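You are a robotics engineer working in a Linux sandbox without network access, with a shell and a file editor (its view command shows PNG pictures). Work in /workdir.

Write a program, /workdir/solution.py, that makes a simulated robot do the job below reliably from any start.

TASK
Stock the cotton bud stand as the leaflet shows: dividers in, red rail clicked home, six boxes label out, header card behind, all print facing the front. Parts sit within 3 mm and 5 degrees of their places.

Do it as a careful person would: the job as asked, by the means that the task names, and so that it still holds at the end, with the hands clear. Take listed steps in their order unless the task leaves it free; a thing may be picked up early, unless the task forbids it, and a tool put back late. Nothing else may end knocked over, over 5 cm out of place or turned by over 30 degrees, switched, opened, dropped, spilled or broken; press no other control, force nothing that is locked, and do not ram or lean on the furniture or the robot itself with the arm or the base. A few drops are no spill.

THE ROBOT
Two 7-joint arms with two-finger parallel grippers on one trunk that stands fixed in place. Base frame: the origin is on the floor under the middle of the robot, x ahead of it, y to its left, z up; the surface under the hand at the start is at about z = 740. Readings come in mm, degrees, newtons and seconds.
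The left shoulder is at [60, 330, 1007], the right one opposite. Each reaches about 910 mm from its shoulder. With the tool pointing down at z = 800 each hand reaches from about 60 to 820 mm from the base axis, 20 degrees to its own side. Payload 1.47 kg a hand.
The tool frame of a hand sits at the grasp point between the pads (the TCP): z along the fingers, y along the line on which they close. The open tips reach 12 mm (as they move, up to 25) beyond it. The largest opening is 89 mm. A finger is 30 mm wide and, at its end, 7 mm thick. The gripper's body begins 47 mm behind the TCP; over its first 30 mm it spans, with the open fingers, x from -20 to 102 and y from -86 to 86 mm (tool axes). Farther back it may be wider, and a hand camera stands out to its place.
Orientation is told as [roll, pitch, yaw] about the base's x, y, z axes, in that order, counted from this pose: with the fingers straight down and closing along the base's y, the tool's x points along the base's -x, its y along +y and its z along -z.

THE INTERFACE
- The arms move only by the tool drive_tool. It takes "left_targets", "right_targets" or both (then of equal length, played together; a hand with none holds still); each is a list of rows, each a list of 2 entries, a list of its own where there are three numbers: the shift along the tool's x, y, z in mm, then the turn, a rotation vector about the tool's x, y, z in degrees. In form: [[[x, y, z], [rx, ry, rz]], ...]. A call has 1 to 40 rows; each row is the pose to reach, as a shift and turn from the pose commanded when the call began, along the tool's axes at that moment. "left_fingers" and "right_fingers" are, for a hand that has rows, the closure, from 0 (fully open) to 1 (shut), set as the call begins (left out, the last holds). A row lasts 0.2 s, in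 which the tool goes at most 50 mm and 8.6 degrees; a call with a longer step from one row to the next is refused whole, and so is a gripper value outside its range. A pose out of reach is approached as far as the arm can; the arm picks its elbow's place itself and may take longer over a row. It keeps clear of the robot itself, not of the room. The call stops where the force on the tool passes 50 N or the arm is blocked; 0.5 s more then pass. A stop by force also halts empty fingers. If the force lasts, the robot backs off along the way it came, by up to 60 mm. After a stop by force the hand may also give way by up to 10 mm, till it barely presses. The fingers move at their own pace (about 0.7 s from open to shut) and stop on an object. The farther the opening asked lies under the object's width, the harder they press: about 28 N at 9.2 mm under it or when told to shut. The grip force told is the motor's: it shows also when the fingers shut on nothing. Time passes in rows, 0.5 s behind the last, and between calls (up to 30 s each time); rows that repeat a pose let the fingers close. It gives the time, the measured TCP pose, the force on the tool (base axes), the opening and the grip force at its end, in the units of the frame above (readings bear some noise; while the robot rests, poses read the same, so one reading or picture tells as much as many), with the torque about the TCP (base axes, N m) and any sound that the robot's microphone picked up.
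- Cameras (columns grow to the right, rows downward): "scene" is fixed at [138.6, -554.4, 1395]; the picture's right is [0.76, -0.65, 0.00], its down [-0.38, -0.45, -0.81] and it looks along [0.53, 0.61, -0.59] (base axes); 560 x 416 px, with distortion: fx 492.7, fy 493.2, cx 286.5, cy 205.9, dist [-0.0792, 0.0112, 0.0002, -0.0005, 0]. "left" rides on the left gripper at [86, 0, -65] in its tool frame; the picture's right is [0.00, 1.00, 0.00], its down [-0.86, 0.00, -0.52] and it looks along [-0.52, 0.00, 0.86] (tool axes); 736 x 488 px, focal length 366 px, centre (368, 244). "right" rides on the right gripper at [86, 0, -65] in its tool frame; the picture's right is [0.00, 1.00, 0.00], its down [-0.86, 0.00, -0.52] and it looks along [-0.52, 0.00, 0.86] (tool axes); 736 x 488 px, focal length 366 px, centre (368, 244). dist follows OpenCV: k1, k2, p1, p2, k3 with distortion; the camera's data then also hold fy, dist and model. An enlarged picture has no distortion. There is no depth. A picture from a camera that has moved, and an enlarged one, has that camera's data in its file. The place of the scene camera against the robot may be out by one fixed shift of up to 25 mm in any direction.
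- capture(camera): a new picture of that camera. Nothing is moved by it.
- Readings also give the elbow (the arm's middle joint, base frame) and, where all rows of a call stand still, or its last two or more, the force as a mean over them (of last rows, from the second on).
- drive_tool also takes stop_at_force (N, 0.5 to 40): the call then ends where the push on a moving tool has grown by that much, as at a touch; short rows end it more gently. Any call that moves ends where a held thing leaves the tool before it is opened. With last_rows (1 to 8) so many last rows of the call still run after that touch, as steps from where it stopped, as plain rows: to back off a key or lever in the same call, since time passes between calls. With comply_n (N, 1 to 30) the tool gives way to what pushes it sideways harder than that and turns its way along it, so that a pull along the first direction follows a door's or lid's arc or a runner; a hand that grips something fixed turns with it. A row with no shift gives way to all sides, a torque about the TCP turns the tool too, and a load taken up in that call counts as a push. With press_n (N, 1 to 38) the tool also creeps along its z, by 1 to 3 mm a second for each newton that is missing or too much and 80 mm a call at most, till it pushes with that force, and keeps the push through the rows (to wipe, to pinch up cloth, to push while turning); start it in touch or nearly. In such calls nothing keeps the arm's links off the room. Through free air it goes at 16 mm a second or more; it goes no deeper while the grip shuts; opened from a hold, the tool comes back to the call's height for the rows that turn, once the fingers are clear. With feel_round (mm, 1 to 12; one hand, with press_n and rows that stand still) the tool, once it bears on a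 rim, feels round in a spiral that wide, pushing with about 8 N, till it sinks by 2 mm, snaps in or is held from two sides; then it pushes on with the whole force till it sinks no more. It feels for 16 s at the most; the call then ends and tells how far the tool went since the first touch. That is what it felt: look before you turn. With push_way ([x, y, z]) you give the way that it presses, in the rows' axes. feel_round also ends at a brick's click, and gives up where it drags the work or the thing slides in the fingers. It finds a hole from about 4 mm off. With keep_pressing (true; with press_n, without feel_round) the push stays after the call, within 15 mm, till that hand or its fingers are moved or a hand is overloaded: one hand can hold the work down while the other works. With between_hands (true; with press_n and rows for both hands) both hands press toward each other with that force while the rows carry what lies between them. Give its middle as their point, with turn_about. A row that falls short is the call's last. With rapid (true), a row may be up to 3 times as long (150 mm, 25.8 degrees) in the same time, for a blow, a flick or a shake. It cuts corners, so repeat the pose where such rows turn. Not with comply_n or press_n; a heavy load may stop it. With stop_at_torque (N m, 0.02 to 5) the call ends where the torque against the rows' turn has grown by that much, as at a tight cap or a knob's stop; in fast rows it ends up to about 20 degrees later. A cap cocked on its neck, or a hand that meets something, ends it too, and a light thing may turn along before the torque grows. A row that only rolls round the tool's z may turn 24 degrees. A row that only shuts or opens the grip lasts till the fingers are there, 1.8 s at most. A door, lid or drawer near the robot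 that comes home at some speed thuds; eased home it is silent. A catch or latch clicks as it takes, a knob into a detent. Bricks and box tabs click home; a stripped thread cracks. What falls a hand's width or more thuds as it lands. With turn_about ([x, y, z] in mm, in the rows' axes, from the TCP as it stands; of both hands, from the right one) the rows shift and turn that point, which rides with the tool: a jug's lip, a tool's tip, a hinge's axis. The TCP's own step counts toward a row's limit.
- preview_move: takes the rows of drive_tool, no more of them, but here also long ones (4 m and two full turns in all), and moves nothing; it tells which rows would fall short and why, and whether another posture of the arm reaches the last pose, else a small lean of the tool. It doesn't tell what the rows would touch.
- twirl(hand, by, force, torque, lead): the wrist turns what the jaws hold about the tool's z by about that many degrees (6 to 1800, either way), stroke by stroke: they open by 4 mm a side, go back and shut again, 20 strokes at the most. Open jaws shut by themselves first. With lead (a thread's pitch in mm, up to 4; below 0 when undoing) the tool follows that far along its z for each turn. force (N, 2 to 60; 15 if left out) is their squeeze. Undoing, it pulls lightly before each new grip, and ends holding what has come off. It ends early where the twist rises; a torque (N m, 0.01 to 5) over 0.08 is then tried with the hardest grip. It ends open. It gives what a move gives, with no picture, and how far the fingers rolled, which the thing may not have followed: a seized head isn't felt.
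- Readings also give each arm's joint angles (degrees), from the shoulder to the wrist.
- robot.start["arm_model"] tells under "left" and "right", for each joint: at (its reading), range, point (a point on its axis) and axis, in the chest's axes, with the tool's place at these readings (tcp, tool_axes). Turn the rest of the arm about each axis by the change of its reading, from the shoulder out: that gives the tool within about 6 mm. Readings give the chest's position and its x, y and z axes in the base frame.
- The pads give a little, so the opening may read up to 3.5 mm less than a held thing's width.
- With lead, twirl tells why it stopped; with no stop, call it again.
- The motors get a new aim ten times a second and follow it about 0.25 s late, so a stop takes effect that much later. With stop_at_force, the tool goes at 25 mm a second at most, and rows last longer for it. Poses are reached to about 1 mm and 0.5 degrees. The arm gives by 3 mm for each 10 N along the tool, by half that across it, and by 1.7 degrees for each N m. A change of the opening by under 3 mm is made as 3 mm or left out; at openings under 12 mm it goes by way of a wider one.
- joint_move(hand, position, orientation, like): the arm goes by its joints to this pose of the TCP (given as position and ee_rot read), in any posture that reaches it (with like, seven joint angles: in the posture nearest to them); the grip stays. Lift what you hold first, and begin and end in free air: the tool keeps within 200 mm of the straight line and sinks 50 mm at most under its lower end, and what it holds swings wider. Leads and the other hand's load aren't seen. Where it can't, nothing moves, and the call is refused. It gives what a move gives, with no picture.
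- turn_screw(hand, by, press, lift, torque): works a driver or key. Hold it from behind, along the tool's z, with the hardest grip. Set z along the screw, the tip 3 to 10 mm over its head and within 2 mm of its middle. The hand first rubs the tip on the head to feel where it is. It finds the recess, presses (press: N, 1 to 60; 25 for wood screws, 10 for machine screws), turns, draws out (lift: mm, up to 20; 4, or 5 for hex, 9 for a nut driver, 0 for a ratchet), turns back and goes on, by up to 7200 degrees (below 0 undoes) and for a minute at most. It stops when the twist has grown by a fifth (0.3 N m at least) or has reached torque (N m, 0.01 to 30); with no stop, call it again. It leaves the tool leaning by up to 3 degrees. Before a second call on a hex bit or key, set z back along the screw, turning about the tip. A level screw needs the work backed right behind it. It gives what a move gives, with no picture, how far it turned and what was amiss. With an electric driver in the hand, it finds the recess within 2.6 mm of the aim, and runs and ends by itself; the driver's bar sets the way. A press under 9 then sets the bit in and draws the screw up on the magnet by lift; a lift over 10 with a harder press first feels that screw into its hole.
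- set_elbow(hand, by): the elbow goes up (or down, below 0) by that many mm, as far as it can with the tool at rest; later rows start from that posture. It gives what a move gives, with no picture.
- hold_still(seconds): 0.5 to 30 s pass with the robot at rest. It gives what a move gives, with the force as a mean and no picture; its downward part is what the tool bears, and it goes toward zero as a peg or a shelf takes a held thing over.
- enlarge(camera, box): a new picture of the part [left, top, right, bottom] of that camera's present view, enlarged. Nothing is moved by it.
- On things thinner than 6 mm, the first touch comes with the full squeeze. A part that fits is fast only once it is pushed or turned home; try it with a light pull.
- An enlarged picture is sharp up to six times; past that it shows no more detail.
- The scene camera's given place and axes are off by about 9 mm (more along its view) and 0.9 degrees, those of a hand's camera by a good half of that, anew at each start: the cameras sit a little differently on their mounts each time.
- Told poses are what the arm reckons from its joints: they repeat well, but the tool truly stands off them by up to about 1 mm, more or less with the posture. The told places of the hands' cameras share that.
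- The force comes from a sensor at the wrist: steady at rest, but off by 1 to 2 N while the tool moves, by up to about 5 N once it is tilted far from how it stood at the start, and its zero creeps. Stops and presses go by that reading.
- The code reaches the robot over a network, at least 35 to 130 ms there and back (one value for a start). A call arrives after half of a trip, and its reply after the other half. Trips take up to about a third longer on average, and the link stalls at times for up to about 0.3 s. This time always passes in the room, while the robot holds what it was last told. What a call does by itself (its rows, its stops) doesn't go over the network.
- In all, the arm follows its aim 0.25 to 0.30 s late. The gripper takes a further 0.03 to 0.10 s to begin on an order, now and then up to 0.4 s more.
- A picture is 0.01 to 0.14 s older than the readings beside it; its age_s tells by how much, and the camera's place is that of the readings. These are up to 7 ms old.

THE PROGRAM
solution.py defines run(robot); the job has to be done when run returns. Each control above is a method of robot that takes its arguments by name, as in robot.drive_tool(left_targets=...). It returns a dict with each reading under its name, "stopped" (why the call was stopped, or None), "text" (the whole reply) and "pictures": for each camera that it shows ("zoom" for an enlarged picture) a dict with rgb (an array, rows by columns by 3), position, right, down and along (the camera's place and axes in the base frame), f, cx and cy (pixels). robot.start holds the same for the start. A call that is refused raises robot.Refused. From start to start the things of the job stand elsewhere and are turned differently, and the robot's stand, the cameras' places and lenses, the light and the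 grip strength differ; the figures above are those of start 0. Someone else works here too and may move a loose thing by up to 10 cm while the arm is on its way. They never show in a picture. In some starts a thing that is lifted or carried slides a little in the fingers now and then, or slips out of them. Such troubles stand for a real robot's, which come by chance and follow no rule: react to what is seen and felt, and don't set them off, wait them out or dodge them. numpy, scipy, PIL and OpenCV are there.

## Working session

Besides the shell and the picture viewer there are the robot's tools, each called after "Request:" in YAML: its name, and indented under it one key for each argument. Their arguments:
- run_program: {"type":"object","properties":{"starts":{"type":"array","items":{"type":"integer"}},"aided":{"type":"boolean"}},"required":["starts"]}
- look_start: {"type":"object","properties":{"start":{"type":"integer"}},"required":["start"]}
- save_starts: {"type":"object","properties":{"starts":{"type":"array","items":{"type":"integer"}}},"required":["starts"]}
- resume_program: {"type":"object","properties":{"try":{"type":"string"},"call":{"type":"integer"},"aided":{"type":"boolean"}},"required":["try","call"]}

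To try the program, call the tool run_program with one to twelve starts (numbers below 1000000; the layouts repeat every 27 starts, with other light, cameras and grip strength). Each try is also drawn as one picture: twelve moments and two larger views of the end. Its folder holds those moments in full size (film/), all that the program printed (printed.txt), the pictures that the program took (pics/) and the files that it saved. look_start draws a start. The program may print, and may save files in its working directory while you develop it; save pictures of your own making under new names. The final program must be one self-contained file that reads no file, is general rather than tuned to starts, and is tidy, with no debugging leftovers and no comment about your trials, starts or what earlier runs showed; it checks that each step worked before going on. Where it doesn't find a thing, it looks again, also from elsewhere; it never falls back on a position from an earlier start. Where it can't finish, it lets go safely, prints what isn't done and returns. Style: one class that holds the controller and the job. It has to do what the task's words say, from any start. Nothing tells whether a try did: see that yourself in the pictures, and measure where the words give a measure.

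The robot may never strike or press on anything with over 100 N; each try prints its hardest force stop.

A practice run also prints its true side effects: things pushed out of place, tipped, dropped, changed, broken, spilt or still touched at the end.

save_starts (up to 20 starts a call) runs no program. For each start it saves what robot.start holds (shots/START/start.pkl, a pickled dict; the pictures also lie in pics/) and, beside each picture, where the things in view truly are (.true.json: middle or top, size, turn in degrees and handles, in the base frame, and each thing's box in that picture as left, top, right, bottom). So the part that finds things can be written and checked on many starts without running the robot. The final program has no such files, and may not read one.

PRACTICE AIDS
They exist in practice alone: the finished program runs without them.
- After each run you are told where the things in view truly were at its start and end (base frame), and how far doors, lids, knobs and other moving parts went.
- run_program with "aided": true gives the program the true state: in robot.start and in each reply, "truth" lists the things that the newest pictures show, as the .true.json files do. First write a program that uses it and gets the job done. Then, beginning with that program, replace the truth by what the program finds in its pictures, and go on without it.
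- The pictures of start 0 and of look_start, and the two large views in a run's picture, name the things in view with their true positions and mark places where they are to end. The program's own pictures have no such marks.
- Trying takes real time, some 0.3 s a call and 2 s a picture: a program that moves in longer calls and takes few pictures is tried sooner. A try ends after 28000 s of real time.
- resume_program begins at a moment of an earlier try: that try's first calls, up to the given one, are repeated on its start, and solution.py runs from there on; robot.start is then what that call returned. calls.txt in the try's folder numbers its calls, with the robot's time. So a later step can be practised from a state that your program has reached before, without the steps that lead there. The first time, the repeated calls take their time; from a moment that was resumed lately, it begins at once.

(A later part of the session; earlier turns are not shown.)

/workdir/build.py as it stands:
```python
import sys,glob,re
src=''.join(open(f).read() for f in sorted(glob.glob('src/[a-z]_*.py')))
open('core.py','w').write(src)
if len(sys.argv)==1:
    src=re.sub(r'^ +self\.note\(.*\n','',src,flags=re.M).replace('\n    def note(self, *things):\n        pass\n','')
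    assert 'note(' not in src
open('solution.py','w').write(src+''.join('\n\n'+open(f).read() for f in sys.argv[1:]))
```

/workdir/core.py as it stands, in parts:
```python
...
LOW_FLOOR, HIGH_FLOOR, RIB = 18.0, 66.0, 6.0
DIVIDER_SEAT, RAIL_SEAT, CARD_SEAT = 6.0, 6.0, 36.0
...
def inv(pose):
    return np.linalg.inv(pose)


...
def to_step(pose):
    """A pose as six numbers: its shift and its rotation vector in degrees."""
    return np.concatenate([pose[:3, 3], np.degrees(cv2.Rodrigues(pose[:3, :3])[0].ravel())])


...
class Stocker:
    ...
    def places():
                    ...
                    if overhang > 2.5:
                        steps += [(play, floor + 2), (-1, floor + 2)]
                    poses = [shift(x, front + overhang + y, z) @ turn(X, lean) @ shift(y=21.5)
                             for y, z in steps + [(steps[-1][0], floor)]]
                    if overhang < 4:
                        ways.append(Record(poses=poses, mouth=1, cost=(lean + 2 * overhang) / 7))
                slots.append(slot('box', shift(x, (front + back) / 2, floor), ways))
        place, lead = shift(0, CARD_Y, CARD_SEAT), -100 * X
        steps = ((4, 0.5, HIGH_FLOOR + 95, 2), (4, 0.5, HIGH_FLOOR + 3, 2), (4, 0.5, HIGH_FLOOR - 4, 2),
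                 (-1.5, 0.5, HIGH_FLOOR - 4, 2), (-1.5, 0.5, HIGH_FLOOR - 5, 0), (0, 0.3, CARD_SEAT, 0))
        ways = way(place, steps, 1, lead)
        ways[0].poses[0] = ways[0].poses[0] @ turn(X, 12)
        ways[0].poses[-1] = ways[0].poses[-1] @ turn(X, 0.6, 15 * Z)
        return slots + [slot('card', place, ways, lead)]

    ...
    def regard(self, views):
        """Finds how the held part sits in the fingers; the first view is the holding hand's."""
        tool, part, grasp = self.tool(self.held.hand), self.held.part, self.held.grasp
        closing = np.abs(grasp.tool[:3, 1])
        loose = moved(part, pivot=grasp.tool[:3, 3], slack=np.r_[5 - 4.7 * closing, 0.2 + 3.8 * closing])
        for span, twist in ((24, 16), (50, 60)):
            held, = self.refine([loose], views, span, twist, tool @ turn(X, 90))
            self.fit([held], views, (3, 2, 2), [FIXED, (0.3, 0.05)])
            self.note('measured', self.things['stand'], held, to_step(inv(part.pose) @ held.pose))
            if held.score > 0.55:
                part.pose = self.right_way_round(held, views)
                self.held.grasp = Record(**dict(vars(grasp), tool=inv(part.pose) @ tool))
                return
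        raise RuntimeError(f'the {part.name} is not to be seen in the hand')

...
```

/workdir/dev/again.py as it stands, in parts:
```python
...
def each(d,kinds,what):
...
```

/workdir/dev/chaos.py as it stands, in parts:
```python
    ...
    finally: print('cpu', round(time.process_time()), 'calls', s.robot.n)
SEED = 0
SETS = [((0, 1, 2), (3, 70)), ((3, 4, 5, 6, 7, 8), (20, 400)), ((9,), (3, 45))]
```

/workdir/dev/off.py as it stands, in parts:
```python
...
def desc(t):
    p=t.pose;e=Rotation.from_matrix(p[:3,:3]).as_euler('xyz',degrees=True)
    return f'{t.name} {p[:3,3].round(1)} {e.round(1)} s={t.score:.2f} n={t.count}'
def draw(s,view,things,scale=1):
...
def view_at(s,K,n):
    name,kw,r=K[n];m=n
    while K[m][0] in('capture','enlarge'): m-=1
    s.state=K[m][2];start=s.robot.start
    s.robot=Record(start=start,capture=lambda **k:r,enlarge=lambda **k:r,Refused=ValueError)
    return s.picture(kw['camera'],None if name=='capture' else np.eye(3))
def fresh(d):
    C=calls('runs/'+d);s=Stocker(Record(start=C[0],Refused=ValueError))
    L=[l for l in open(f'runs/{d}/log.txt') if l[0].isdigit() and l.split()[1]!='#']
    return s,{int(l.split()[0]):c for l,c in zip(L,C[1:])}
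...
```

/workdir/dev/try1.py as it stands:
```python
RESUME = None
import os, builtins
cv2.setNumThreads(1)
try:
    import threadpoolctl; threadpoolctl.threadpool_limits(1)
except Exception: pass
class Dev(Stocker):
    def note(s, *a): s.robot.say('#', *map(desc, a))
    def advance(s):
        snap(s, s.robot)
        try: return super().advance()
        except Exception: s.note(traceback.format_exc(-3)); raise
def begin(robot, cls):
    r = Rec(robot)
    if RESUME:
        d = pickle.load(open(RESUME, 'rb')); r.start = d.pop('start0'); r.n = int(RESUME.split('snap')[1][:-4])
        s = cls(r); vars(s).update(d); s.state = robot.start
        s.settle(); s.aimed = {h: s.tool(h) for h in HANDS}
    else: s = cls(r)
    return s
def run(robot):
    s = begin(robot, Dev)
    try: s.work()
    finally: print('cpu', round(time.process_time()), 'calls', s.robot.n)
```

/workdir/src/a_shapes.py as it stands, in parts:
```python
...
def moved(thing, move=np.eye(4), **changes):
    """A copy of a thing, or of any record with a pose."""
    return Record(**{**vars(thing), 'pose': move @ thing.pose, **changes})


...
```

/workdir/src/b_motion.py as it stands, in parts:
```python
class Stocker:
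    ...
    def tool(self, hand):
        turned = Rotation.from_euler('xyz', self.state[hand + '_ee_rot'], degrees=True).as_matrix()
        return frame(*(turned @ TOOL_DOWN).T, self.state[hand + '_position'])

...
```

```bash
cd /workdir && cat src/c_vision.py
```

```text
    # ---- Pictures ----

    def picture(self, hand, focus=None):
        """A view from a hand at rest, enlarged around the focus points if there are any."""
        tool = self.tool(hand)
        if focus is None:
            shot = self.robot.capture(camera=hand)['pictures'][hand]
        else:
            lens = self.robot.start['pictures'][hand]
            plain = Record(camera=tool @ self.mount[hand], f=lens['f'], centre=(lens['cx'], lens['cy']))
            pixels, size = self.project(plain, focus)[0], np.array(lens['rgb'].shape[1::-1])
            half = size / 2 * np.clip((np.ptp(pixels, axis=0) / size).max() * 1.2, 0.2, 1)
            middle = np.clip((pixels.min(0) + pixels.max(0)) / 2, half, size - half)
            box = np.r_[middle - half, middle + half].round().astype(int).tolist()
            shot = self.robot.enlarge(camera=hand, box=box)['pictures']['zoom']
        white = self.white.setdefault(hand, np.median(shot['rgb'].reshape(-1, 3), axis=0) + 1)
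        other = OTHER[hand]
        hands = [gripper(self.opening(hand)).solids[:9] @ inv(tool),
                 gripper(self.opening(other)).solids @ inv(self.tool(other))]
        return Record(hand=hand, tool=tool, camera=tool @ self.mount[hand], f=shot['f'],
                      centre=np.array([shot['cx'], shot['cy']]) - 0.5,
                      image=(shot['rgb'] / white).astype(np.float32),
                      hands=np.vstack(hands) - (0, 0, 0, 2.0), maps={})

    def look(self, hand, target, eye, spin=0):
        self.aim(hand, np.asarray(target, float), np.asarray(eye, float), spin)
        self.settle()
        return self.picture(hand)

    @staticmethod
    def project(view, points):
        """The pixels of points, and their depths."""
        seen = (points - view.camera[:3, 3]) @ view.camera[:3, :3]
        depth = np.maximum(seen[..., 2], 1)
        return seen[..., :2] / depth[..., None] * view.f + view.centre, depth

    @staticmethod
    def framed(view, pixels, border=4):
        return ((pixels > border) & (pixels < np.array(view.image.shape[1::-1]) - border - 1)).all(-1)

    def screens(self, group):
        """The solids of all known things that are not in a group."""
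        names = [thing.name for thing in group]
        return solids_of(thing for thing in self.things.values() if not thing.lost and thing.name not in names)

    def sight(self, thing, view, solids, stride=1):
        """The edge points of a thing that no solid hides, and how each should look in the view.

        Where both faces of an edge show well, the one that looks more upward is the brighter one;
        but not on a dark thing.
        """
        model, eye, axes = thing.model, view.camera[:3, 3], thing.pose[:3, :3]
        local, sides, colour = model.points[::stride], model.sides[::stride], model.colour[::stride]
        slant = (sides * unit(carry(inv(thing.pose), eye) - local)[:, None]).sum(2).min(1)[:, None]
        crease, across = slant > 0, sides[:, 1] - sides[:, 0]
        fall = np.sign((-across @ axes[2]).round(1)) * (colour != DARK).any(1)
        outward = np.where(crease, across * fall[:, None], model.outward[::stride])
        points = carry(thing.pose, local)
        (pixels, along, across), (depth, _, _) = self.project(view, points + 0.1 * np.array(
            [0 * local, model.along[::stride], outward]) @ axes.T)
        along, across, least = along - pixels, across - pixels, 0.015 * view.f / depth
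        normal = unit(along[:, ::-1] * (-1, 1))
        facing = (normal * across).sum(1)
        keep = (depth > 20) & (np.linalg.norm(along, axis=1) > least) & (np.abs(facing) > least)
        keep[keep] = ~hidden(points[keep], eye, solids)
        return Record(local=local[keep], points=points[keep], pixels=pixels[keep],
                      normal=(normal * np.sign(facing)[:, None])[keep], ridge=model.ridge[::stride][keep],
                      colour=np.where(crease, GREY * (slant > 0.06), colour)[keep])

    @staticmethod
    def match(view, seen, reach):
        """Looks for each edge point within reach pixels across its edge: offsets and strengths."""
        steps = np.arange(-reach - 3, reach + 3.1, 0.5)
        across = seen.pixels[:, None] + seen.normal[:, None] * steps[:, None]
        along = seen.normal[:, None, ::-1] * (-1, 1)
        profile = np.mean([cv2.remap(view.image, (across + k * along).astype(np.float32), None,
                                     cv2.INTER_CUBIC, borderMode=cv2.BORDER_REPLICATE)
                           for k in (-1.5, 0, 1.5)], axis=0)
        slope = -2 * ndimage.gaussian_filter1d(profile, 1.4, axis=1, order=1, mode='nearest')
        bend = -5 * ndimage.gaussian_filter1d(profile, 1.8, axis=1, order=2, mode='nearest')
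        signed = (np.where(seen.ridge[:, None, None], bend, slope) * seen.colour[:, None]).sum(2)
        response = np.where(seen.colour.any(1)[:, None], signed, np.sqrt((slope ** 2).mean(2)))
        response /= 0.3 + 0.7 * profile.mean((1, 2))[:, None]
        before, here, after = response[:, 4:-6], response[:, 5:-5], response[:, 6:-4]
        steps = steps[5:-5]
        peaks = np.where((here >= before) & (here > after) & (here > 0), here, 0)
        best = np.argmax(np.sqrt(peaks) * np.exp(-0.5 * (steps / reach) ** 2), axis=1)
        a, b, c, strength = (v[np.arange(len(best)), best] for v in (before, here, after, peaks))
        offset = steps[best] + np.clip(0.25 * (a - c) / np.minimum(a - 2 * b + c, -1e-6), -0.5, 0.5)
        return offset, strength

    def fit(self, things, views, reaches=(5, 3, 2, 2), loose=None, hints=None):
        """Moves things, and a little the cameras, till the things' edges lie on those in the views.

        Each thing comes with its slack: the spread of six small steps about its pivot. Loose is
        the same for each camera. With hints, one for each view of how the things seem moved in it,
        a step common to all cameras is sought too. Gives the views with their cameras moved. Each
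        thing's score is then the share of its visible edge points that were found.
        """
        loose = [(0.3, 0.06)] * len(views) if loose is None else loose
        spread = np.concatenate([thing.slack for thing in things] + [np.repeat(s, 3) for s in loose]
                                + [np.repeat((8, 1) if hints else (1e-4, 1e-4), 3)])
        steps = np.zeros((len(things) + len(views) + 1, 6))
        origins, cameras = [thing.pose @ shift(*thing.pivot) for thing in things], [v.camera for v in views]
        views = [Record(**vars(view)) for view in views]
        for view, step, hint in zip(views, steps[len(things):], hints or ()):
            step[:] = to_step(inv(hint @ view.camera) @ view.camera)
            view.camera = inv(hint) @ view.camera
        others = self.screens(things)
        for reach in reaches:
            solids = np.vstack([others, solids_of(things)])
            pairs = []
            for (i, thing), (j, view) in product(enumerate(things), enumerate(views)):
                seen = self.sight(thing, view, np.vstack([solids, view.hands]))
                inside = self.framed(view, seen.pixels)
                if inside.any():
                    seen = Record(**{key: value[inside] for key, value in vars(seen).items()})
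                    offset, strength = self.match(view, seen, reach)
                    pairs.append(Record(i=i, j=j, seen=seen, strength=strength,
                                        goal=seen.pixels + seen.normal * offset[:, None]))
            for _ in range(3):
                normal, right = np.diag(spread ** -2.0), -steps.ravel() / spread ** 2
                for pair in pairs:
                    thing, view = things[pair.i], views[pair.j]
                    point = carry(inv(view.camera) @ thing.pose, pair.seen.local)
                    flat, n = point[:, :2] / point[:, 2:], pair.seen.normal
                    pair.miss = ((pair.goal - view.centre - flat * view.f) * n).sum(1)
                    pair.leeway = np.maximum(0.45 * view.f / point[:, 2], 1)
                    pull = np.column_stack([n, -(flat * n).sum(1)]) * view.f / point[:, 2:]
                    own = pull @ view.camera[:3, :3].T @ thing.pose[:3, :3]
                    rows = np.zeros((len(n), len(steps), 6))
                    rows[:, pair.i] = np.c_[own, np.radians(np.cross(pair.seen.local - thing.pivot, own))]
                    rows[:, -1] = rows[:, len(things) + pair.j] = -np.c_[pull, np.radians(np.cross(point, pull))]
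                    rows = rows.reshape(len(n), -1)
                    weight = np.clip(pair.strength / 0.08 - 0.2, 0, 1) / (1 + (pair.miss * 4 / reach) ** 2)
                    normal += rows.T @ (rows * weight[:, None])
                    right += rows.T @ (pair.miss * weight)
                steps += np.linalg.solve(normal, right).reshape(-1, 6)
                for thing, origin, step in zip(things, origins, steps):
                    thing.pose = origin @ from_step(step) @ shift(*-thing.pivot)
                for view, camera, step in zip(views, cameras, steps[len(things):]):
                    view.common = from_step(steps[-1])
                    view.camera = camera @ view.common @ from_step(step)
        for i, thing in enumerate(things):
            found = [(p.strength > 0.02) & (np.abs(p.miss) < p.leeway) for p in pairs if p.i == i]
            thing.count = sum(map(len, found))
            thing.score = sum(map(np.sum, found)) / (thing.count + 5)
        return views

    def printed(self, thing, views):
        """Above zero if the views show a thing's print where it should be, below zero if it is missing."""
        total, solids = 0.0, np.vstack([self.screens([thing]), solids_of([thing])])
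        for view, mark in product(views, thing.model.prints):
            points, eye = carry(thing.pose, mark.points), view.camera[:3, 3]
            pixels = self.project(view, points)[0]
            shown = self.framed(view, pixels) & ~hidden(points, eye, np.vstack([solids, view.hands]))
            shown = shown.reshape(2, -1).all(0)
            if shown.any() and unit(eye - points[0]) @ thing.pose[:3, :3] @ mark.normal > 0.2:
                u, v = pixels.reshape(2, -1, 2)[:, shown].round().astype(int).T
                on, off = view.image[v, u].mean(0)
                contrast = (on - off) @ mark.colour / (0.1 + (on + off).mean() / 2)
                total += shown.mean() * (np.clip(contrast / 0.14, 0, 2) - 1)
        return total

    def right_way_round(self, thing, views, doubt=0.45):
        """A thing's pose, turned over if its print speaks for that by more than the doubt."""
        poses = [thing.pose @ turn(axis, 180, thing.model.middle) for axis in (0 * X, Z, X, Y)]
        return poses[np.argmax([self.printed(moved(thing, pose=pose), views) - doubt * (pose is not poses[0])
                                for pose in poses])]

    @staticmethod
    def edge_maps(view, colour, blur):
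        """For twelve directions, how near each pixel lies to an edge of that colour and direction, up to 120."""
        key = tuple(colour), blur
        if key not in view.maps:
            smooth = cv2.GaussianBlur(view.image, (0, 0), 0.8)
            light = 0.3 + 0.7 * cv2.blur(smooth.mean(2), (7, 7))
            channel = smooth @ (colour if np.any(colour) else GREY).astype(np.float32)
            du, dv = (cv2.Sobel(channel, -1, *order) / -8 / light for order in ((1, 0), (0, 1)))
            maps = []
            for angle in np.radians(np.arange(12) * 30):
                c, s = float(np.cos(angle)), float(np.sin(angle))
                facing = du * c + dv * s
                strength = (facing if np.any(colour) else np.abs(facing)) - np.abs(du * s - dv * c)
                strength = np.clip(strength / 0.05 - 0.1, 0, 1)
                strength = cv2.dilate(strength, np.ones((2 * (blur // 2) + 1,) * 2, np.uint8))
                strength = cv2.GaussianBlur(strength, (0, 0), blur * 0.5)
                maps.append(strength - 0.7 * cv2.blur(strength, (8 * blur + 9,) * 2))
            view.maps[key] = (np.array(maps) * 120).round().astype(np.int8)
        return view.maps[key]

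    def scan(self, things, views, plane, places, angles, step, solids=np.zeros((0, 8, 4))):
        """Tries things as one group at many places and angles in a plane.

        Gives, for the best angles at the best places, a score and the move that brings them there.
        """
        found, middle = [], places.mean(0)
        offsets = (places - middle) @ plane[:3, :2].T
        for angle in angles:
            group = [moved(thing, plane @ shift(*middle) @ turn(Z, angle) @ inv(plane)) for thing in things]
            blocking = np.vstack([solids_of(group), solids])
            total, inside, count = np.zeros(len(places)), np.zeros(len(places)), 0
            for thing, view in product(group, views):
                stride = round(np.sqrt(len(thing.model.points)) / 5)
                seen = self.sight(thing, view, np.vstack([blocking, view.hands]), stride)
                range_to = np.linalg.norm(carry(plane, (*middle, 0)) - view.camera[:3, 3])
                blur = min((1, 2, 3, 5, 8), key=lambda b: abs(b - 0.7 * step * view.f / range_to))
                x, y, z = (np.float32(carry(inv(view.camera), seen.points).T[..., None])
                           + np.float32((offsets @ view.camera[:3, :3]).T[:, None]))
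                scale, (rows, columns) = np.float32(view.f) / np.maximum(z, 1), view.image.shape[:2]
                u, v = ((w * scale + np.float32(c + 0.5)).astype(np.int32) for w, c in zip((x, y), view.centre))
                framed = (u > 4) & (u < columns - 5) & (v > 4) & (v < rows - 5)
                way = np.round(np.degrees(np.arctan2(*seen.normal.T[::-1])) / 30).astype(np.int32) % 12
                cells = ((way[:, None] * rows + v) * columns + u) * framed
                for colour in set(map(tuple, seen.colour)):
                    own = (seen.colour == colour).all(1)
                    total += (self.edge_maps(view, np.array(colour), blur).take(cells[own]) * framed[own]).sum(0)
                inside += framed.sum(0)
                count += len(way)
            scores = total / np.maximum(inside, 0.5 * count + 1)
            best = np.argmax(scores)
            found.append((scores[best], plane @ shift(*places[best]) @ turn(Z, angle) @ inv(plane)))
        scores = np.array([score for score, _ in found])
        peaks = scores == ndimage.maximum_filter1d(scores, 5, mode='nearest')
        return sorted((hit for hit, peak in zip(found, peaks) if peak), key=lambda hit: -hit[0])[:3]
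```

```bash
cd /workdir && export OMP_NUM_THREADS=1 OPENBLAS_NUM_THREADS=1 && cat > t6.py <<'E'
import re,glob,numpy as np
np.set_printoptions(precision=1,suppress=True,linewidth=200)
for kind in ('card','divider','rail'):
  rows=[]
  for d in sorted(glob.glob('runs/04[0-9]_*')):
    tot=None;n=0
    try: L=open(d+'/log.txt').read().splitlines()
    except: continue
    for l in L:
        w=l.split()
        if len(w)<3 or w[1]!='#': continue
        if w[2]=='plan': tot=np.zeros(6) if kind in l.split('[')[0] and 'rest' not in l else None;n=0
        if tot is None: continue
        if w[2]=='measured': tot+=np.array(l.rsplit('[',1)[1].strip('] ').split(),float)
        if w[2]=='stopped':
            n+=1
            if float(w[3])<6: rows.append((d[5:],n,tot[1],tot[3],tot[5],float(l.split('[')[1].split()[1])));tot=None
  a=np.array([r[1:] for r in rows]);print(kind,len(a),'mean',a.mean(0),'sd',a.std(0))
  for r in rows:
    if r[1]>1 or abs(r[2])>1.6: print('  ',r[0],np.array(r[1:]))
E
python t6.py; cat > t5.py <<'E'
from dev.again import *
d='046_start106'
ims=[]
for n,k,old,new,s in each(d,['card'],['measured']):
    s0,K=fresh(d);print(n,desc(old),desc(new))
    for m in (n-1,n):
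        v=view_at(s0,K,m);v.camera=v.tool@s.mount[v.hand];s.white=s0.white
        ims.append(cv2.resize(draw(s,v,[old],2),(1000,663),interpolation=cv2.INTER_AREA))
    if len(ims)>=4: break
cv2.imwrite('m.png',np.vstack([np.hstack(ims[:2]),np.hstack(ims[2:])]))
E
python t5.py
```

```text
card 38 mean [ 1.7  1.3  0.4 -0.2  1. ] sd [2.6 1.3 0.4 0.1 0.8]
   040_start49 [ 1.   1.7  0.4 -0.2  1.4]
   041_start32 [ 3.   2.9  0.9 -0.   1.3]
   043_start78 [3.  3.4 0.9 0.  2.4]
   044_start91 [ 1.   2.   0.5 -0.2  1. ]
   044_start92 [ 1.   1.7  0.4 -0.3  1.5]
   045_start87 [ 1.   2.   0.5 -0.2 -0.5]
   045_start94 [ 2.   2.5  0.7 -0.1  1.4]
   046_start105 [ 1.   3.5  1.  -0.3  1.6]
   046_start106 [17.   5.6  1.6  0.1  3.5]
   046_start108 [ 3.   4.2  1.3 -0.1  2.6]
   046_start110 [ 2.   1.2  0.4 -0.2  1.5]
   046_start112 [ 5.   3.9  1.1 -0.2  3.4]
divider 90 mean [ 1.  0. -0. -0. -0.] sd [0.2 0.4 0.2 0.2 0.3]
   043_start83 [ 2.  -0.7 -0.3 -0.1 -0.4]
   044_start94 [2.  1.3 0.6 0.1 0. ]
   046_start112 [ 2.   0.7  0.1  0.4 -0.6]
rail 40 mean [1.  0.2 0.3 0.  0.3] sd [0.  0.2 0.3 0.1 0.4]
382 card [699.9 107.5 903.2] [ 13.   -1.7 -92. ] s=0.81 n=144 card [699.8 107.5 903.2] [ 13.   -1.8 -92. ] s=0.82 n=144Traceback (most recent call last):
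  File "/workdir/t5.py", line 8, in <module>
    ims.append(cv2.resize(draw(s,v,[old],2),(1000,663),interpolation=cv2.INTER_AREA))
                          ~~~~^^^^^^^^^^^^^
  File "/workdir/dev/off.py", line 23, in draw
    sol=np.vstack([solids_of(things),view.hands])
                   ~~~~~~~~~^^^^^^^^
  File "/workdir/core.py", line 168, in solids_of
    return np.vstack([np.zeros((0, 8, 4))] + [thing.model.solids @ inv(thing.pose) for thing in things])
                                              ^^^^^^^^^^^
AttributeError: 'types.SimpleNamespace' object has no attribute 'model'
```

```bash
cd /workdir && export OMP_NUM_THREADS=1 OPENBLAS_NUM_THREADS=1 && cat > t5.py <<'E'
from dev.again import *
d='046_start106'
ims=[]
for n,k,old,new,s in each(d,['card'],['measured']):
    s0,K=fresh(d);print(n,desc(old),desc(new))
    for m in (n-1,n):
        v=view_at(s0,K,m);v.camera=v.tool@s.mount[v.hand];s.white=s0.white
        ims.append(cv2.resize(draw(s,v,[moved(new,pose=old.pose)],2),(1000,663),interpolation=cv2.INTER_AREA))
    if len(ims)>=4: break
cv2.imwrite('m.png',np.vstack([np.hstack(ims[:2]),np.hstack(ims[2:])]))
E
python t5.py; grep -n "def shapes\|def shape\|'card'" src/a_shapes.py
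```

```text
382 card [699.9 107.5 903.2] [ 13.   -1.7 -92. ] s=0.81 n=144 card [699.8 107.5 903.2] [ 13.   -1.8 -92. ] s=0.82 n=144
387 card [695.1 101.3 815.3] [  0.1  -3.  -92.9] s=0.84 n=101 card [695.1 101.3 815.3] [  0.1  -3.  -92.9] s=0.84 n=101
37:LIFT = {'divider': 32, 'rail': 20, 'box': 14, 'card': 32}
38:RUB = {'divider': 1.6, 'rail': 2.2, 'card': 3.0}
219:def shape(bodies, edges, spacing, prints=(), **more):
324:    'card': slab(200, 4, 190, DARK, 7, prints=[
```

View /workdir/m.png

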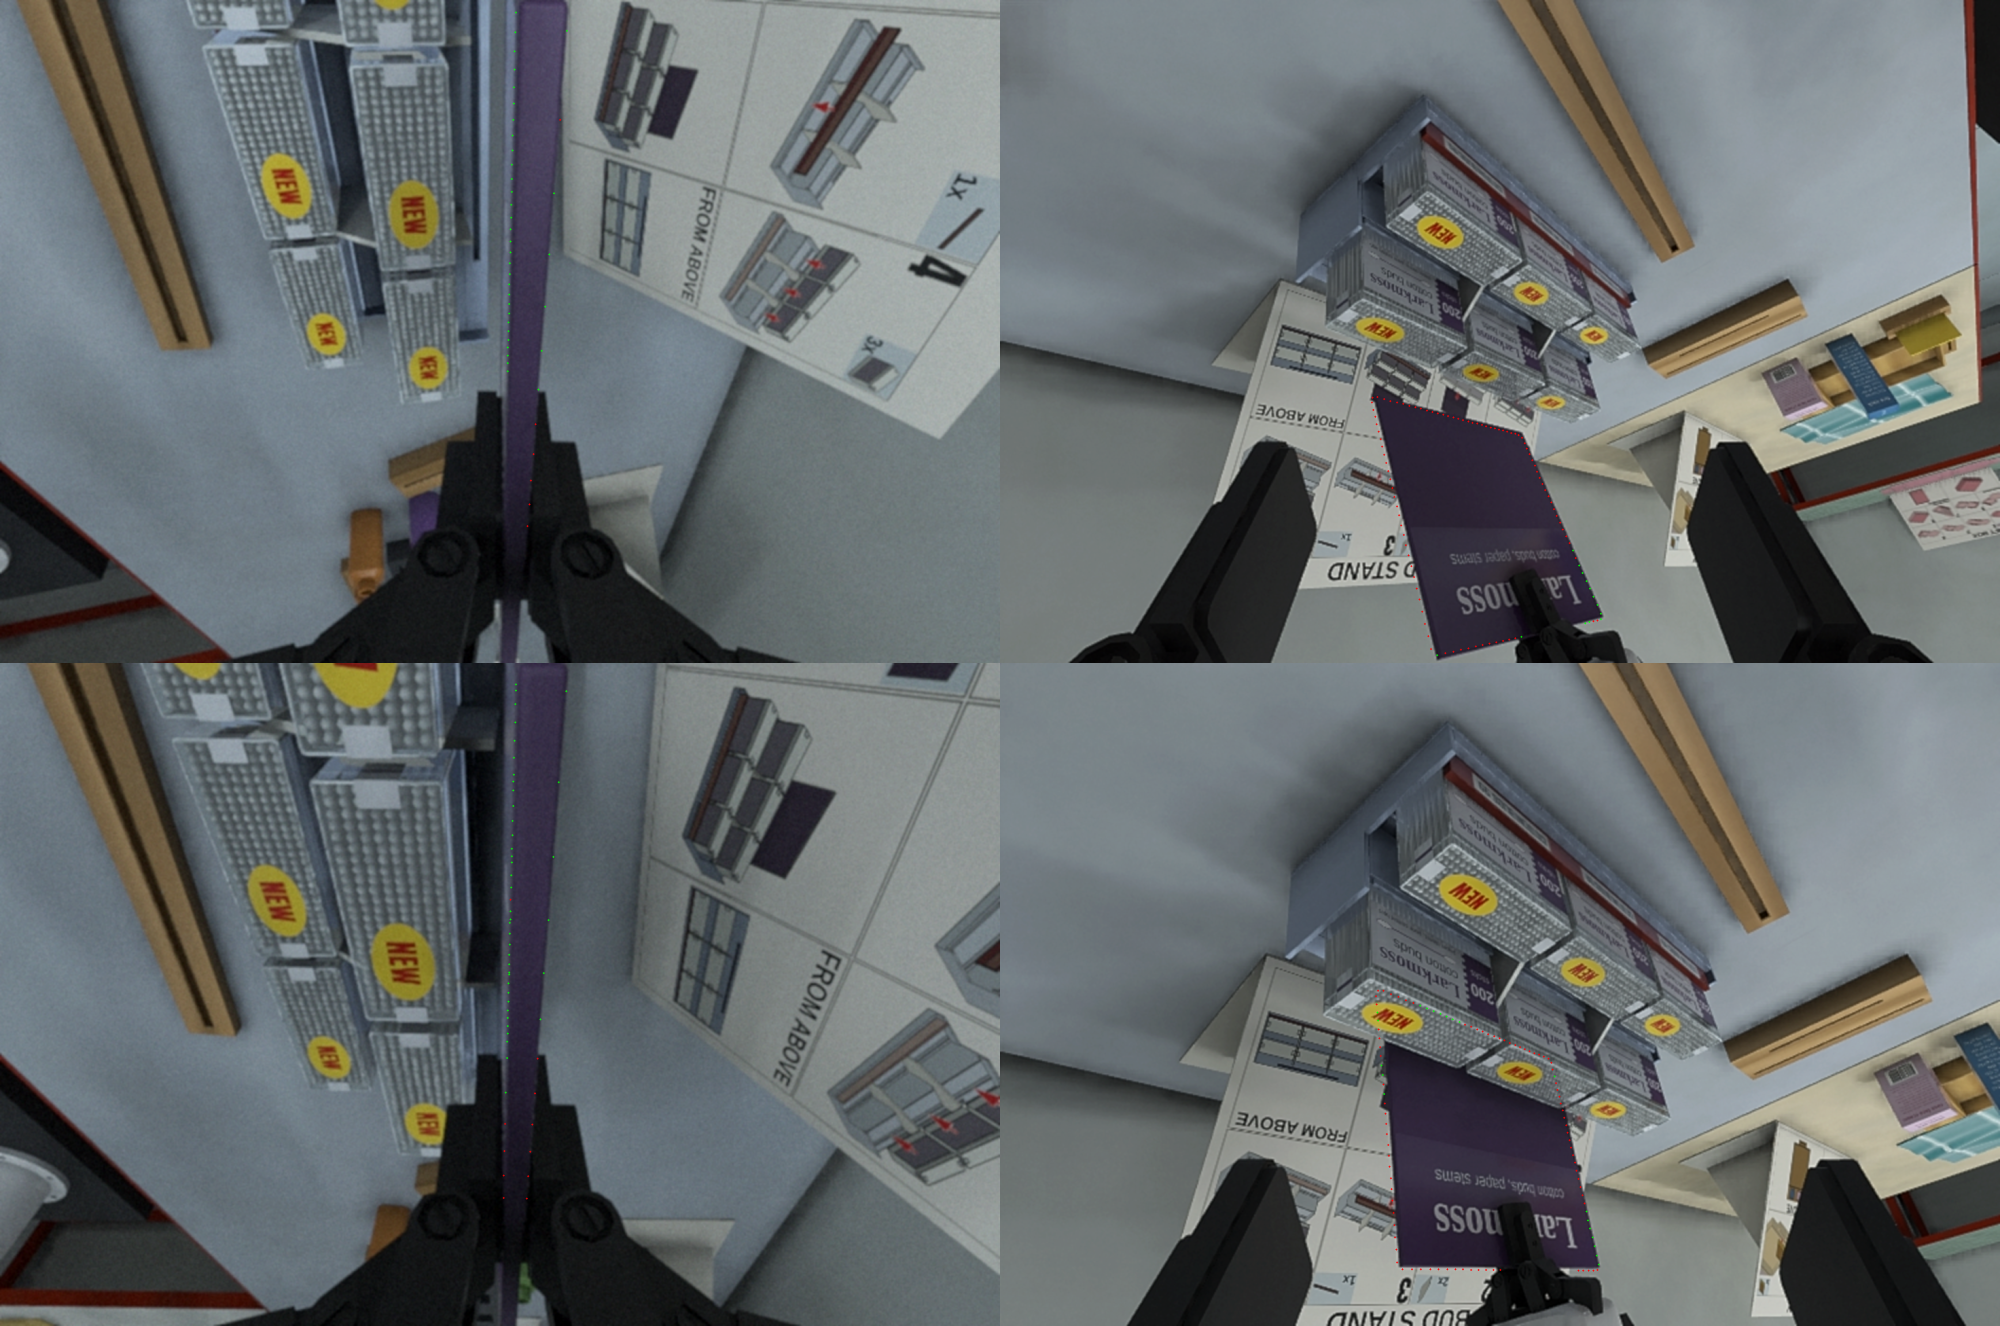

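```bash
cd /workdir && export OMP_NUM_THREADS=1 OPENBLAS_NUM_THREADS=1 && python - <<'E'
from dev.sub import *
sub('f','''        """Finds how the held part sits in the fingers; the first view is the holding hand's."""''','''        """Finds how the held part sits in the fingers; the first view is the holding hand's.

        How the tall card leans hardly shows in the views; that is left as the pads set it.
        """''')
sub('f',"""0.2 + 3.8 * closing])
""","""0.2 + 3.8 * closing])
        loose.slack[3] *= 0.05 if part.kind == 'card' else 1
""")
sub('e',"""        steps = ((4, 0.5, HIGH_FLOOR + 95, 2), (4, 0.5, HIGH_FLOOR + 3, 2), (4, 0.5, HIGH_FLOOR - 4, 2),
                 (-1.5, 0.5, HIGH_FLOOR - 4, 2), (-1.5, 0.5, HIGH_FLOOR - 5, 0), (0, 0.3, CARD_SEAT, 0))""","""        steps = ((4, 0, HIGH_FLOOR + 95, 2), (4, 0, HIGH_FLOOR + 3, 2), (4, 0, HIGH_FLOOR - 4, 2),
                 (-1.5, 0, HIGH_FLOOR - 4, 2), (-1.5, 0, HIGH_FLOOR - 5, 0), (0, 0, CARD_SEAT, 0))""")
E
python build.py dev/rec.py dev/try1.py; cat > t5.py <<'E'
from dev.again import *
for d in sys.argv[1:]:
  for n,k,old,new,s in each(d,['card'],['measured']):
    print(d,n,f'{old.score:.2f} {new.score:.2f}',to_step(inv(old.pose)@new.pose).round(1));break
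E
python t5.py 046_start106 046_start108 046_start112 046_start105 046_start107 046_start110 046_start111; cat src/d_finding.py
```

```text
046_start106 382 0.81 0.80 [ 3.7 -4.4  1.8 -1.2 -1.1 -0.3]
046_start108 384 0.85 0.88 [ 1.9 -3.8  0.7 -1.1 -0.7 -0.2]
046_start112 399 0.89 0.90 [ 0.4 -1.4  0.1 -0.5 -0.1 -0. ]
046_start105 474 0.89 0.83 [ 1.3 -2.7  1.4 -0.9 -0.4 -0.3]
046_start107 385 0.94 0.94 [-0.  -0.  -0.1 -0.  -0.   0. ]
046_start110 401 0.92 0.91 [ 0.2 -1.  -0.  -0.3 -0.1 -0.1]
046_start111 446 0.90 0.83 [ 0.8 -0.5  1.  -0.2 -0.3  0. ]

    # ---- Finding things ----

    @staticmethod
    def thing(kind, pose=np.eye(4), name=None, rest=None):
        """A thing that stands on the table, or in a rest."""
        lean = 2.0 if kind in ('divider', 'card', 'rail') else 0.15
        return Record(name=name or kind, kind=kind, model=SHAPES[kind], pose=pose, rest=rest, lost=False,
                      astray=False, before=None, sought=0, count=0, score=0.0, pivot=np.zeros(3),
                      slack=np.array([10, 10, 0.5, lean, 0.15, 5]))

    def group(self, thing):
        """A thing, and with it the rest that it is or stands in, and what else stands in that."""
        rest = thing.rest or thing.name
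        return [thing] + [other for other in self.things.values()
                          if other is not thing and rest in (other.name, other.rest)]

    def warm(self, view, points, within):
        """Which points lie, in the view, within so many mm of something wooden, red or yellow."""
        if 'warm' not in view.maps:
            red, _, blue = cv2.split(cv2.blur(view.image, (3, 3)))
            cool = (red - blue < 0.11 * (red + blue + 0.2)).astype(np.uint8)
            view.maps['warm'] = cv2.distanceTransform(cool, cv2.DIST_L2, 3)
        pixels, depth = self.project(view, points)
        framed = self.framed(view, pixels)
        u, v = (pixels * framed[:, None]).astype(int).T
        return framed & (view.maps['warm'][v, u] < within * view.f / depth)

    def search(self, group, views, area, yaws, mark=None, tries=12):
        """Finds copies of a group of things that stands at the origin, in an area of the table.

        A mark (height, mm) narrows the search to where warm colour shows that near the group's axis.
        """
        hits, plane, known = [], shift(z=TABLE), self.screens(group)
        group = [moved(thing, plane) for thing in group]
        for x, y in product(*(np.arange(low, high, 100) for low, high in area)):
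            places = block(np.arange(x, x + 100, 4.0), np.arange(y, y + 100, 4.0), [TABLE + 40])
            aside = [(np.abs(self.project(v, places.mean(0))[0] / v.centre - 1).max(), i) for i, v in enumerate(views)]
            seeing = [views[i] for off, i in sorted(aside)[:2] if off < 1.1]
            places = places[distance(places - 32 * Z, known) > 0]
            if mark and seeing:
                places[:, 2] = TABLE + mark[0]
                places = places[np.any([self.warm(view, places, mark[1]) for view in seeing], axis=0)]
            if seeing and len(places):
                hits += self.scan(group, seeing, plane, places[:, :2], yaws, 4)
        for view in views:
            view.maps.clear()
        found = [[moved(thing, move) for thing in group] for _, move in sorted(hits, key=lambda hit: -hit[0])[:tries]]
        for copies in found:
            self.fit(copies, views, (6, 4, 3, 2, 2))
        return sorted(found, key=lambda copies: -sum(thing.score for thing in copies))

    def refine(self, group, views, span=9, twist=4, plane=None):
        """Copies of things that stand together, moved by up to span mm if the views show them better so."""
        step = max(1.5, span / 25)
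        hits = self.scan(group, views, levelled(group[0].pose) if plane is None else plane, grid(span, step),
                         np.linspace(-twist, twist, 9 if twist < 10 else 25), step, self.screens(group))
        results = []
        for move, bonus in [(np.eye(4), 0.04)] + [(move, 0) for _, move in hits[:2]]:
            copies = [moved(thing, move, slack=np.minimum(thing.slack, (1, 3, 3, 3, 3, 2))) for thing in group]
            self.fit(copies, views, (7, 5, 3, 2, 2))
            results.append((sum(copy.count * (copy.score + bonus - 0.5) for copy in copies), copies))
        return self.seat(max(results, key=lambda result: result[0])[1], views)

    def lengthwise(self, group, views):
        """A rail's long edges fit anywhere along it; moves it and its rest to where their ends fit too."""
        places, copies = np.outer(np.arange(-130, 131, 2), (1, 0)), []
        for thing in group:
            solids = np.vstack([self.screens(group), solids_of(other for other in group if other is not thing)])
            copies.append(moved(thing, self.scan([thing], views, thing.pose, places, [0], 2, solids)[0][1]))
        self.fit(copies, views, (3, 2, 2))
        return copies if sum(new.score - old.score for new, old in zip(copies, group)) > 0.03 else group

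    def seat(self, group, views):
        """Fits once more the parts of a group that stand in a rest, now with their feet in its slots."""
        group = self.lengthwise(group, views) if 'rail' in group[0].kind and len(views) > 1 else group
        rests = {thing.name: thing for thing in group}
        parts = [thing for thing in group if thing.rest in rests]
        for part in parts:
            rest = rests[part.rest].pose
            own = inv(rest) @ part.pose
            slot = np.sign(own[1, 3]) * REST_SLOT * (part.rest == 'card rest')
            twist = np.degrees(np.arctan(own[1, 0] / own[0, 0]))
            top = carry(part.pose, part.model.corners.max(0) * Z)
            part.pose = upright(rest @ turn(Z, -twist, (own[0, 3], slot, 0)) @ shift(y=slot - own[1, 3]) @ own)
            _, aside, high = carry(inv(part.pose), top)
            part.pose = part.pose @ turn(X, -np.degrees(np.arctan2(aside, high)))
            part.slack = part.slack * (1, 0, 1, 1, 1, 0) + (0, 0.2, 0, 0, 0, 0.1)
        if parts:
            self.fit(group, views, (3, 2, 2))
            for part in parts:
                part.slack = part.slack * (1, 0, 1, 1, 1, 0) + (0, 10, 0, 0, 0, 5)
        return group

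    def calibrate(self, hand, views):
        """Corrects where a camera sits on its hand, from views of the stand; tells if that worked."""
        stand = self.thing('stand', levelled(self.things['stand'].pose))
        stand.slack[2] = 0.3
        hints = [self.scan([stand], [view], stand.pose, grid(28, 2), np.arange(-4, 4.1), 2)[0][1]
                 for view in views]
        correction = self.fit([stand], views, (10, 8, 6, 5, 4, 3, 2, 2), hints=hints)[0].common
        if stand.score < 0.8:
            return False
        self.things['stand'] = stand
        self.mount[hand] = self.mount[hand] @ correction
        return True

    def overview(self):
        """Views of the whole table from both hands, from other places after each setback."""
        views = []
        for hand, (ahead, aside, back) in product(HANDS, ((650, 190, (150, -60)), (640, 450, (80, 50)))):
            target = np.array([ahead, aside * SIDE[hand], TABLE])
            eye = target + (-back[0] - 70 * (self.setbacks % 3), (60 * (self.setbacks % 2) - back[1]) * SIDE[hand], 500)
            views.append(self.look(hand, target, eye))
        return views

    def find_stand(self, views):
        """Finds the stand, in each camera's views apart, as the cameras do not agree yet."""
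        found = []
        for own in ([view for view in views if view.hand == hand] for hand in HANDS):
            for stand, in self.search([self.thing('stand')], own, ((500, 860), (-200, 300)),
                                      np.arange(-125, -54, 2.5), tries=3):
                self.fit([stand], own, (7, 5, 3, 2, 2), [(5, 1)] * len(own))
                found += [stand] * bool(stand.score > 0.8)
        if not found:
            raise RuntimeError('the stand is not to be seen')
        self.things['stand'] = max(found, key=lambda stand: (stand.score - 0.7) * stand.count)

    def calibrate_hands(self):
        middle = carry(self.things['stand'].pose, (0, 0, 40))
        for hand in HANDS:
            places = (-110, (-110, 60, 260)), (-35, (-40, -20, 290)), (35, (-160, 120, 230)), (110, (-80, 20, 270))
            if hand not in self.calibrated:
                views = [self.look(hand, middle, middle + np.multiply(eye, (1, SIDE[hand], 1)), spin)
                         for spin, eye in places]
                if not self.calibrate(hand, views):
                    raise RuntimeError(f'the {hand} camera does not show the stand well')
                self.calibrated.append(hand)
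                self.watch(hand)

    def watch(self, hand):
        """Puts a hand beside the stand, out of the other one's way, with the stand in its view."""
        middle = carry(self.things['stand'].pose, (0, 0, 50))
        back, aside, up = ((230, 330, 310), (290, 290, 270), (170, 350, 350))[self.setbacks // 2 % 3]
        self.aim(hand, middle, middle + (-back, aside * SIDE[hand], up), 180)
        if self.opening(hand) < 80 and not self.holds(hand):
            self.fingers(hand, FULL_OPENING)

    def find_parts(self, views):
        """Finds the leaflet, the rests and the parts."""
        def best(group, area, yaws, mark=None, tries=12, least=0.7):
            found = self.search(group, views, area, yaws, mark, tries)
            if not found or found[0][-1].score < least:
                raise RuntimeError(f'the {group[-1].name} is not to be seen')
            self.things.update({thing.name: thing for thing in self.seat(found[0], views)})

        area, (x, y) = ((360, 960), (-560, 740)), self.things['stand'].pose[:2, 3]
        best([self.thing('leaflet')], ((x + 150, x + 350), (y - 130, y + 170)), np.arange(-110, -69, 4), None, 4, 0.45)
        boxes = []
        for box, in self.search([self.thing('box', shift(-20))], views, area, np.arange(0, 360, 12), (76, 4), 30):
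            if box.score > 0.65 and distance(centre(box), solids_of(boxes + [self.things['stand']])) > 15:
                boxes.append(moved(box, name=f'box {len(boxes) + 1}'))
        if len(boxes) < 6:
            raise RuntimeError('not all boxes are to be seen')
        self.things.update({box.name: box for box in boxes[:6]})
        for kind, name, pose, yaws, mark, least in (
                ('rail', 'rail', shift(z=5), np.arange(-180, 0, 2), (20, 8), 0.7),
                ('card', 'card', shift(0, REST_SLOT, 6), np.arange(0, 360, 4), (30, 35), 0.7),
                ('divider', 'right divider', shift(z=6), np.arange(0, 360, 5), (30, 15), 0.4)):
            group = [self.thing(kind + ' rest'), self.thing(kind, pose, name, kind + ' rest')]
            best(group, area, yaws, mark, least=least)
            self.things[name].pose = self.right_way_round(self.things[name], views, 1.0)
        slot = self.things['card rest'].pose @ shift(0, -REST_SLOT, 6)
        self.orient('left', self.thing('divider', slot, 'left divider', 'card rest'), views)
        self.orient('right', self.things['right divider'], views)

    def either_way(self, divider, views):
        """Copies of a divider, fitted as it is and turned end for end; the one that shows better comes first."""
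        copies = [self.refine([moved(divider, pose=divider.pose @ turn(Z, yaw))], views, 3, 1)[0] for yaw in (0, 180)]
        return sorted(copies, key=lambda copy: -copy.score)

    def orient(self, hand, divider, views):
        """Notes which end of a divider is the high one; where the views leave a doubt, it looks at its face."""
        inward = divider.pose[:3, 1] * np.sign(divider.pose[1, 1]) * -SIDE[hand]
        for aside in (0, 180, 260):
            if aside:
                self.watch(OTHER[hand])
                views = views + [self.look(hand, centre(divider), centre(divider) + aside * inward + 330 * Z, 180)]
            better, worse = self.either_way(divider, views)
            if better.score > max(0.7, worse.score + 0.15):
                self.things[divider.name] = better
                return
        raise RuntimeError(f'the {divider.name} is not to be seen')

    def take_stock(self):
        self.things = {}
        views = self.overview()
        self.find_stand(views)
        self.calibrate_hands()
        for view in views:
            view.camera = view.tool @ self.mount[view.hand]
        self.find_parts(views)
        left, right = self.things['card rest'].pose[1, 3] + 140, self.things['divider rest'].pose[1, 3] - 75
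        self.fences = [block((280, 1200), (left, 1200), (TABLE, TABLE + 140)),
                       block((280, 1200), (-1200, right), (TABLE, TABLE + 110))]
        self.surveyed = True
        self.note(*self.things.values())
```

```bash
cd /workdir && cp -r src old/src_046 && sed -i 's/^SEED = 0/SEED = 0/' dev/chaos.py && python build.py dev/rec.py dev/try1.py dev/chaos.py && python dev/lint.py; df -h /workdir | tail -1
```

```text
unused run
unused os
unused builtins
unused run
unused run
unused method __init__
undefined set()
fit long 56
places long 46
note unused {'self'}
fields never read set()
2346 lines
/dev/vda        252G   25G   57G  31% /
```

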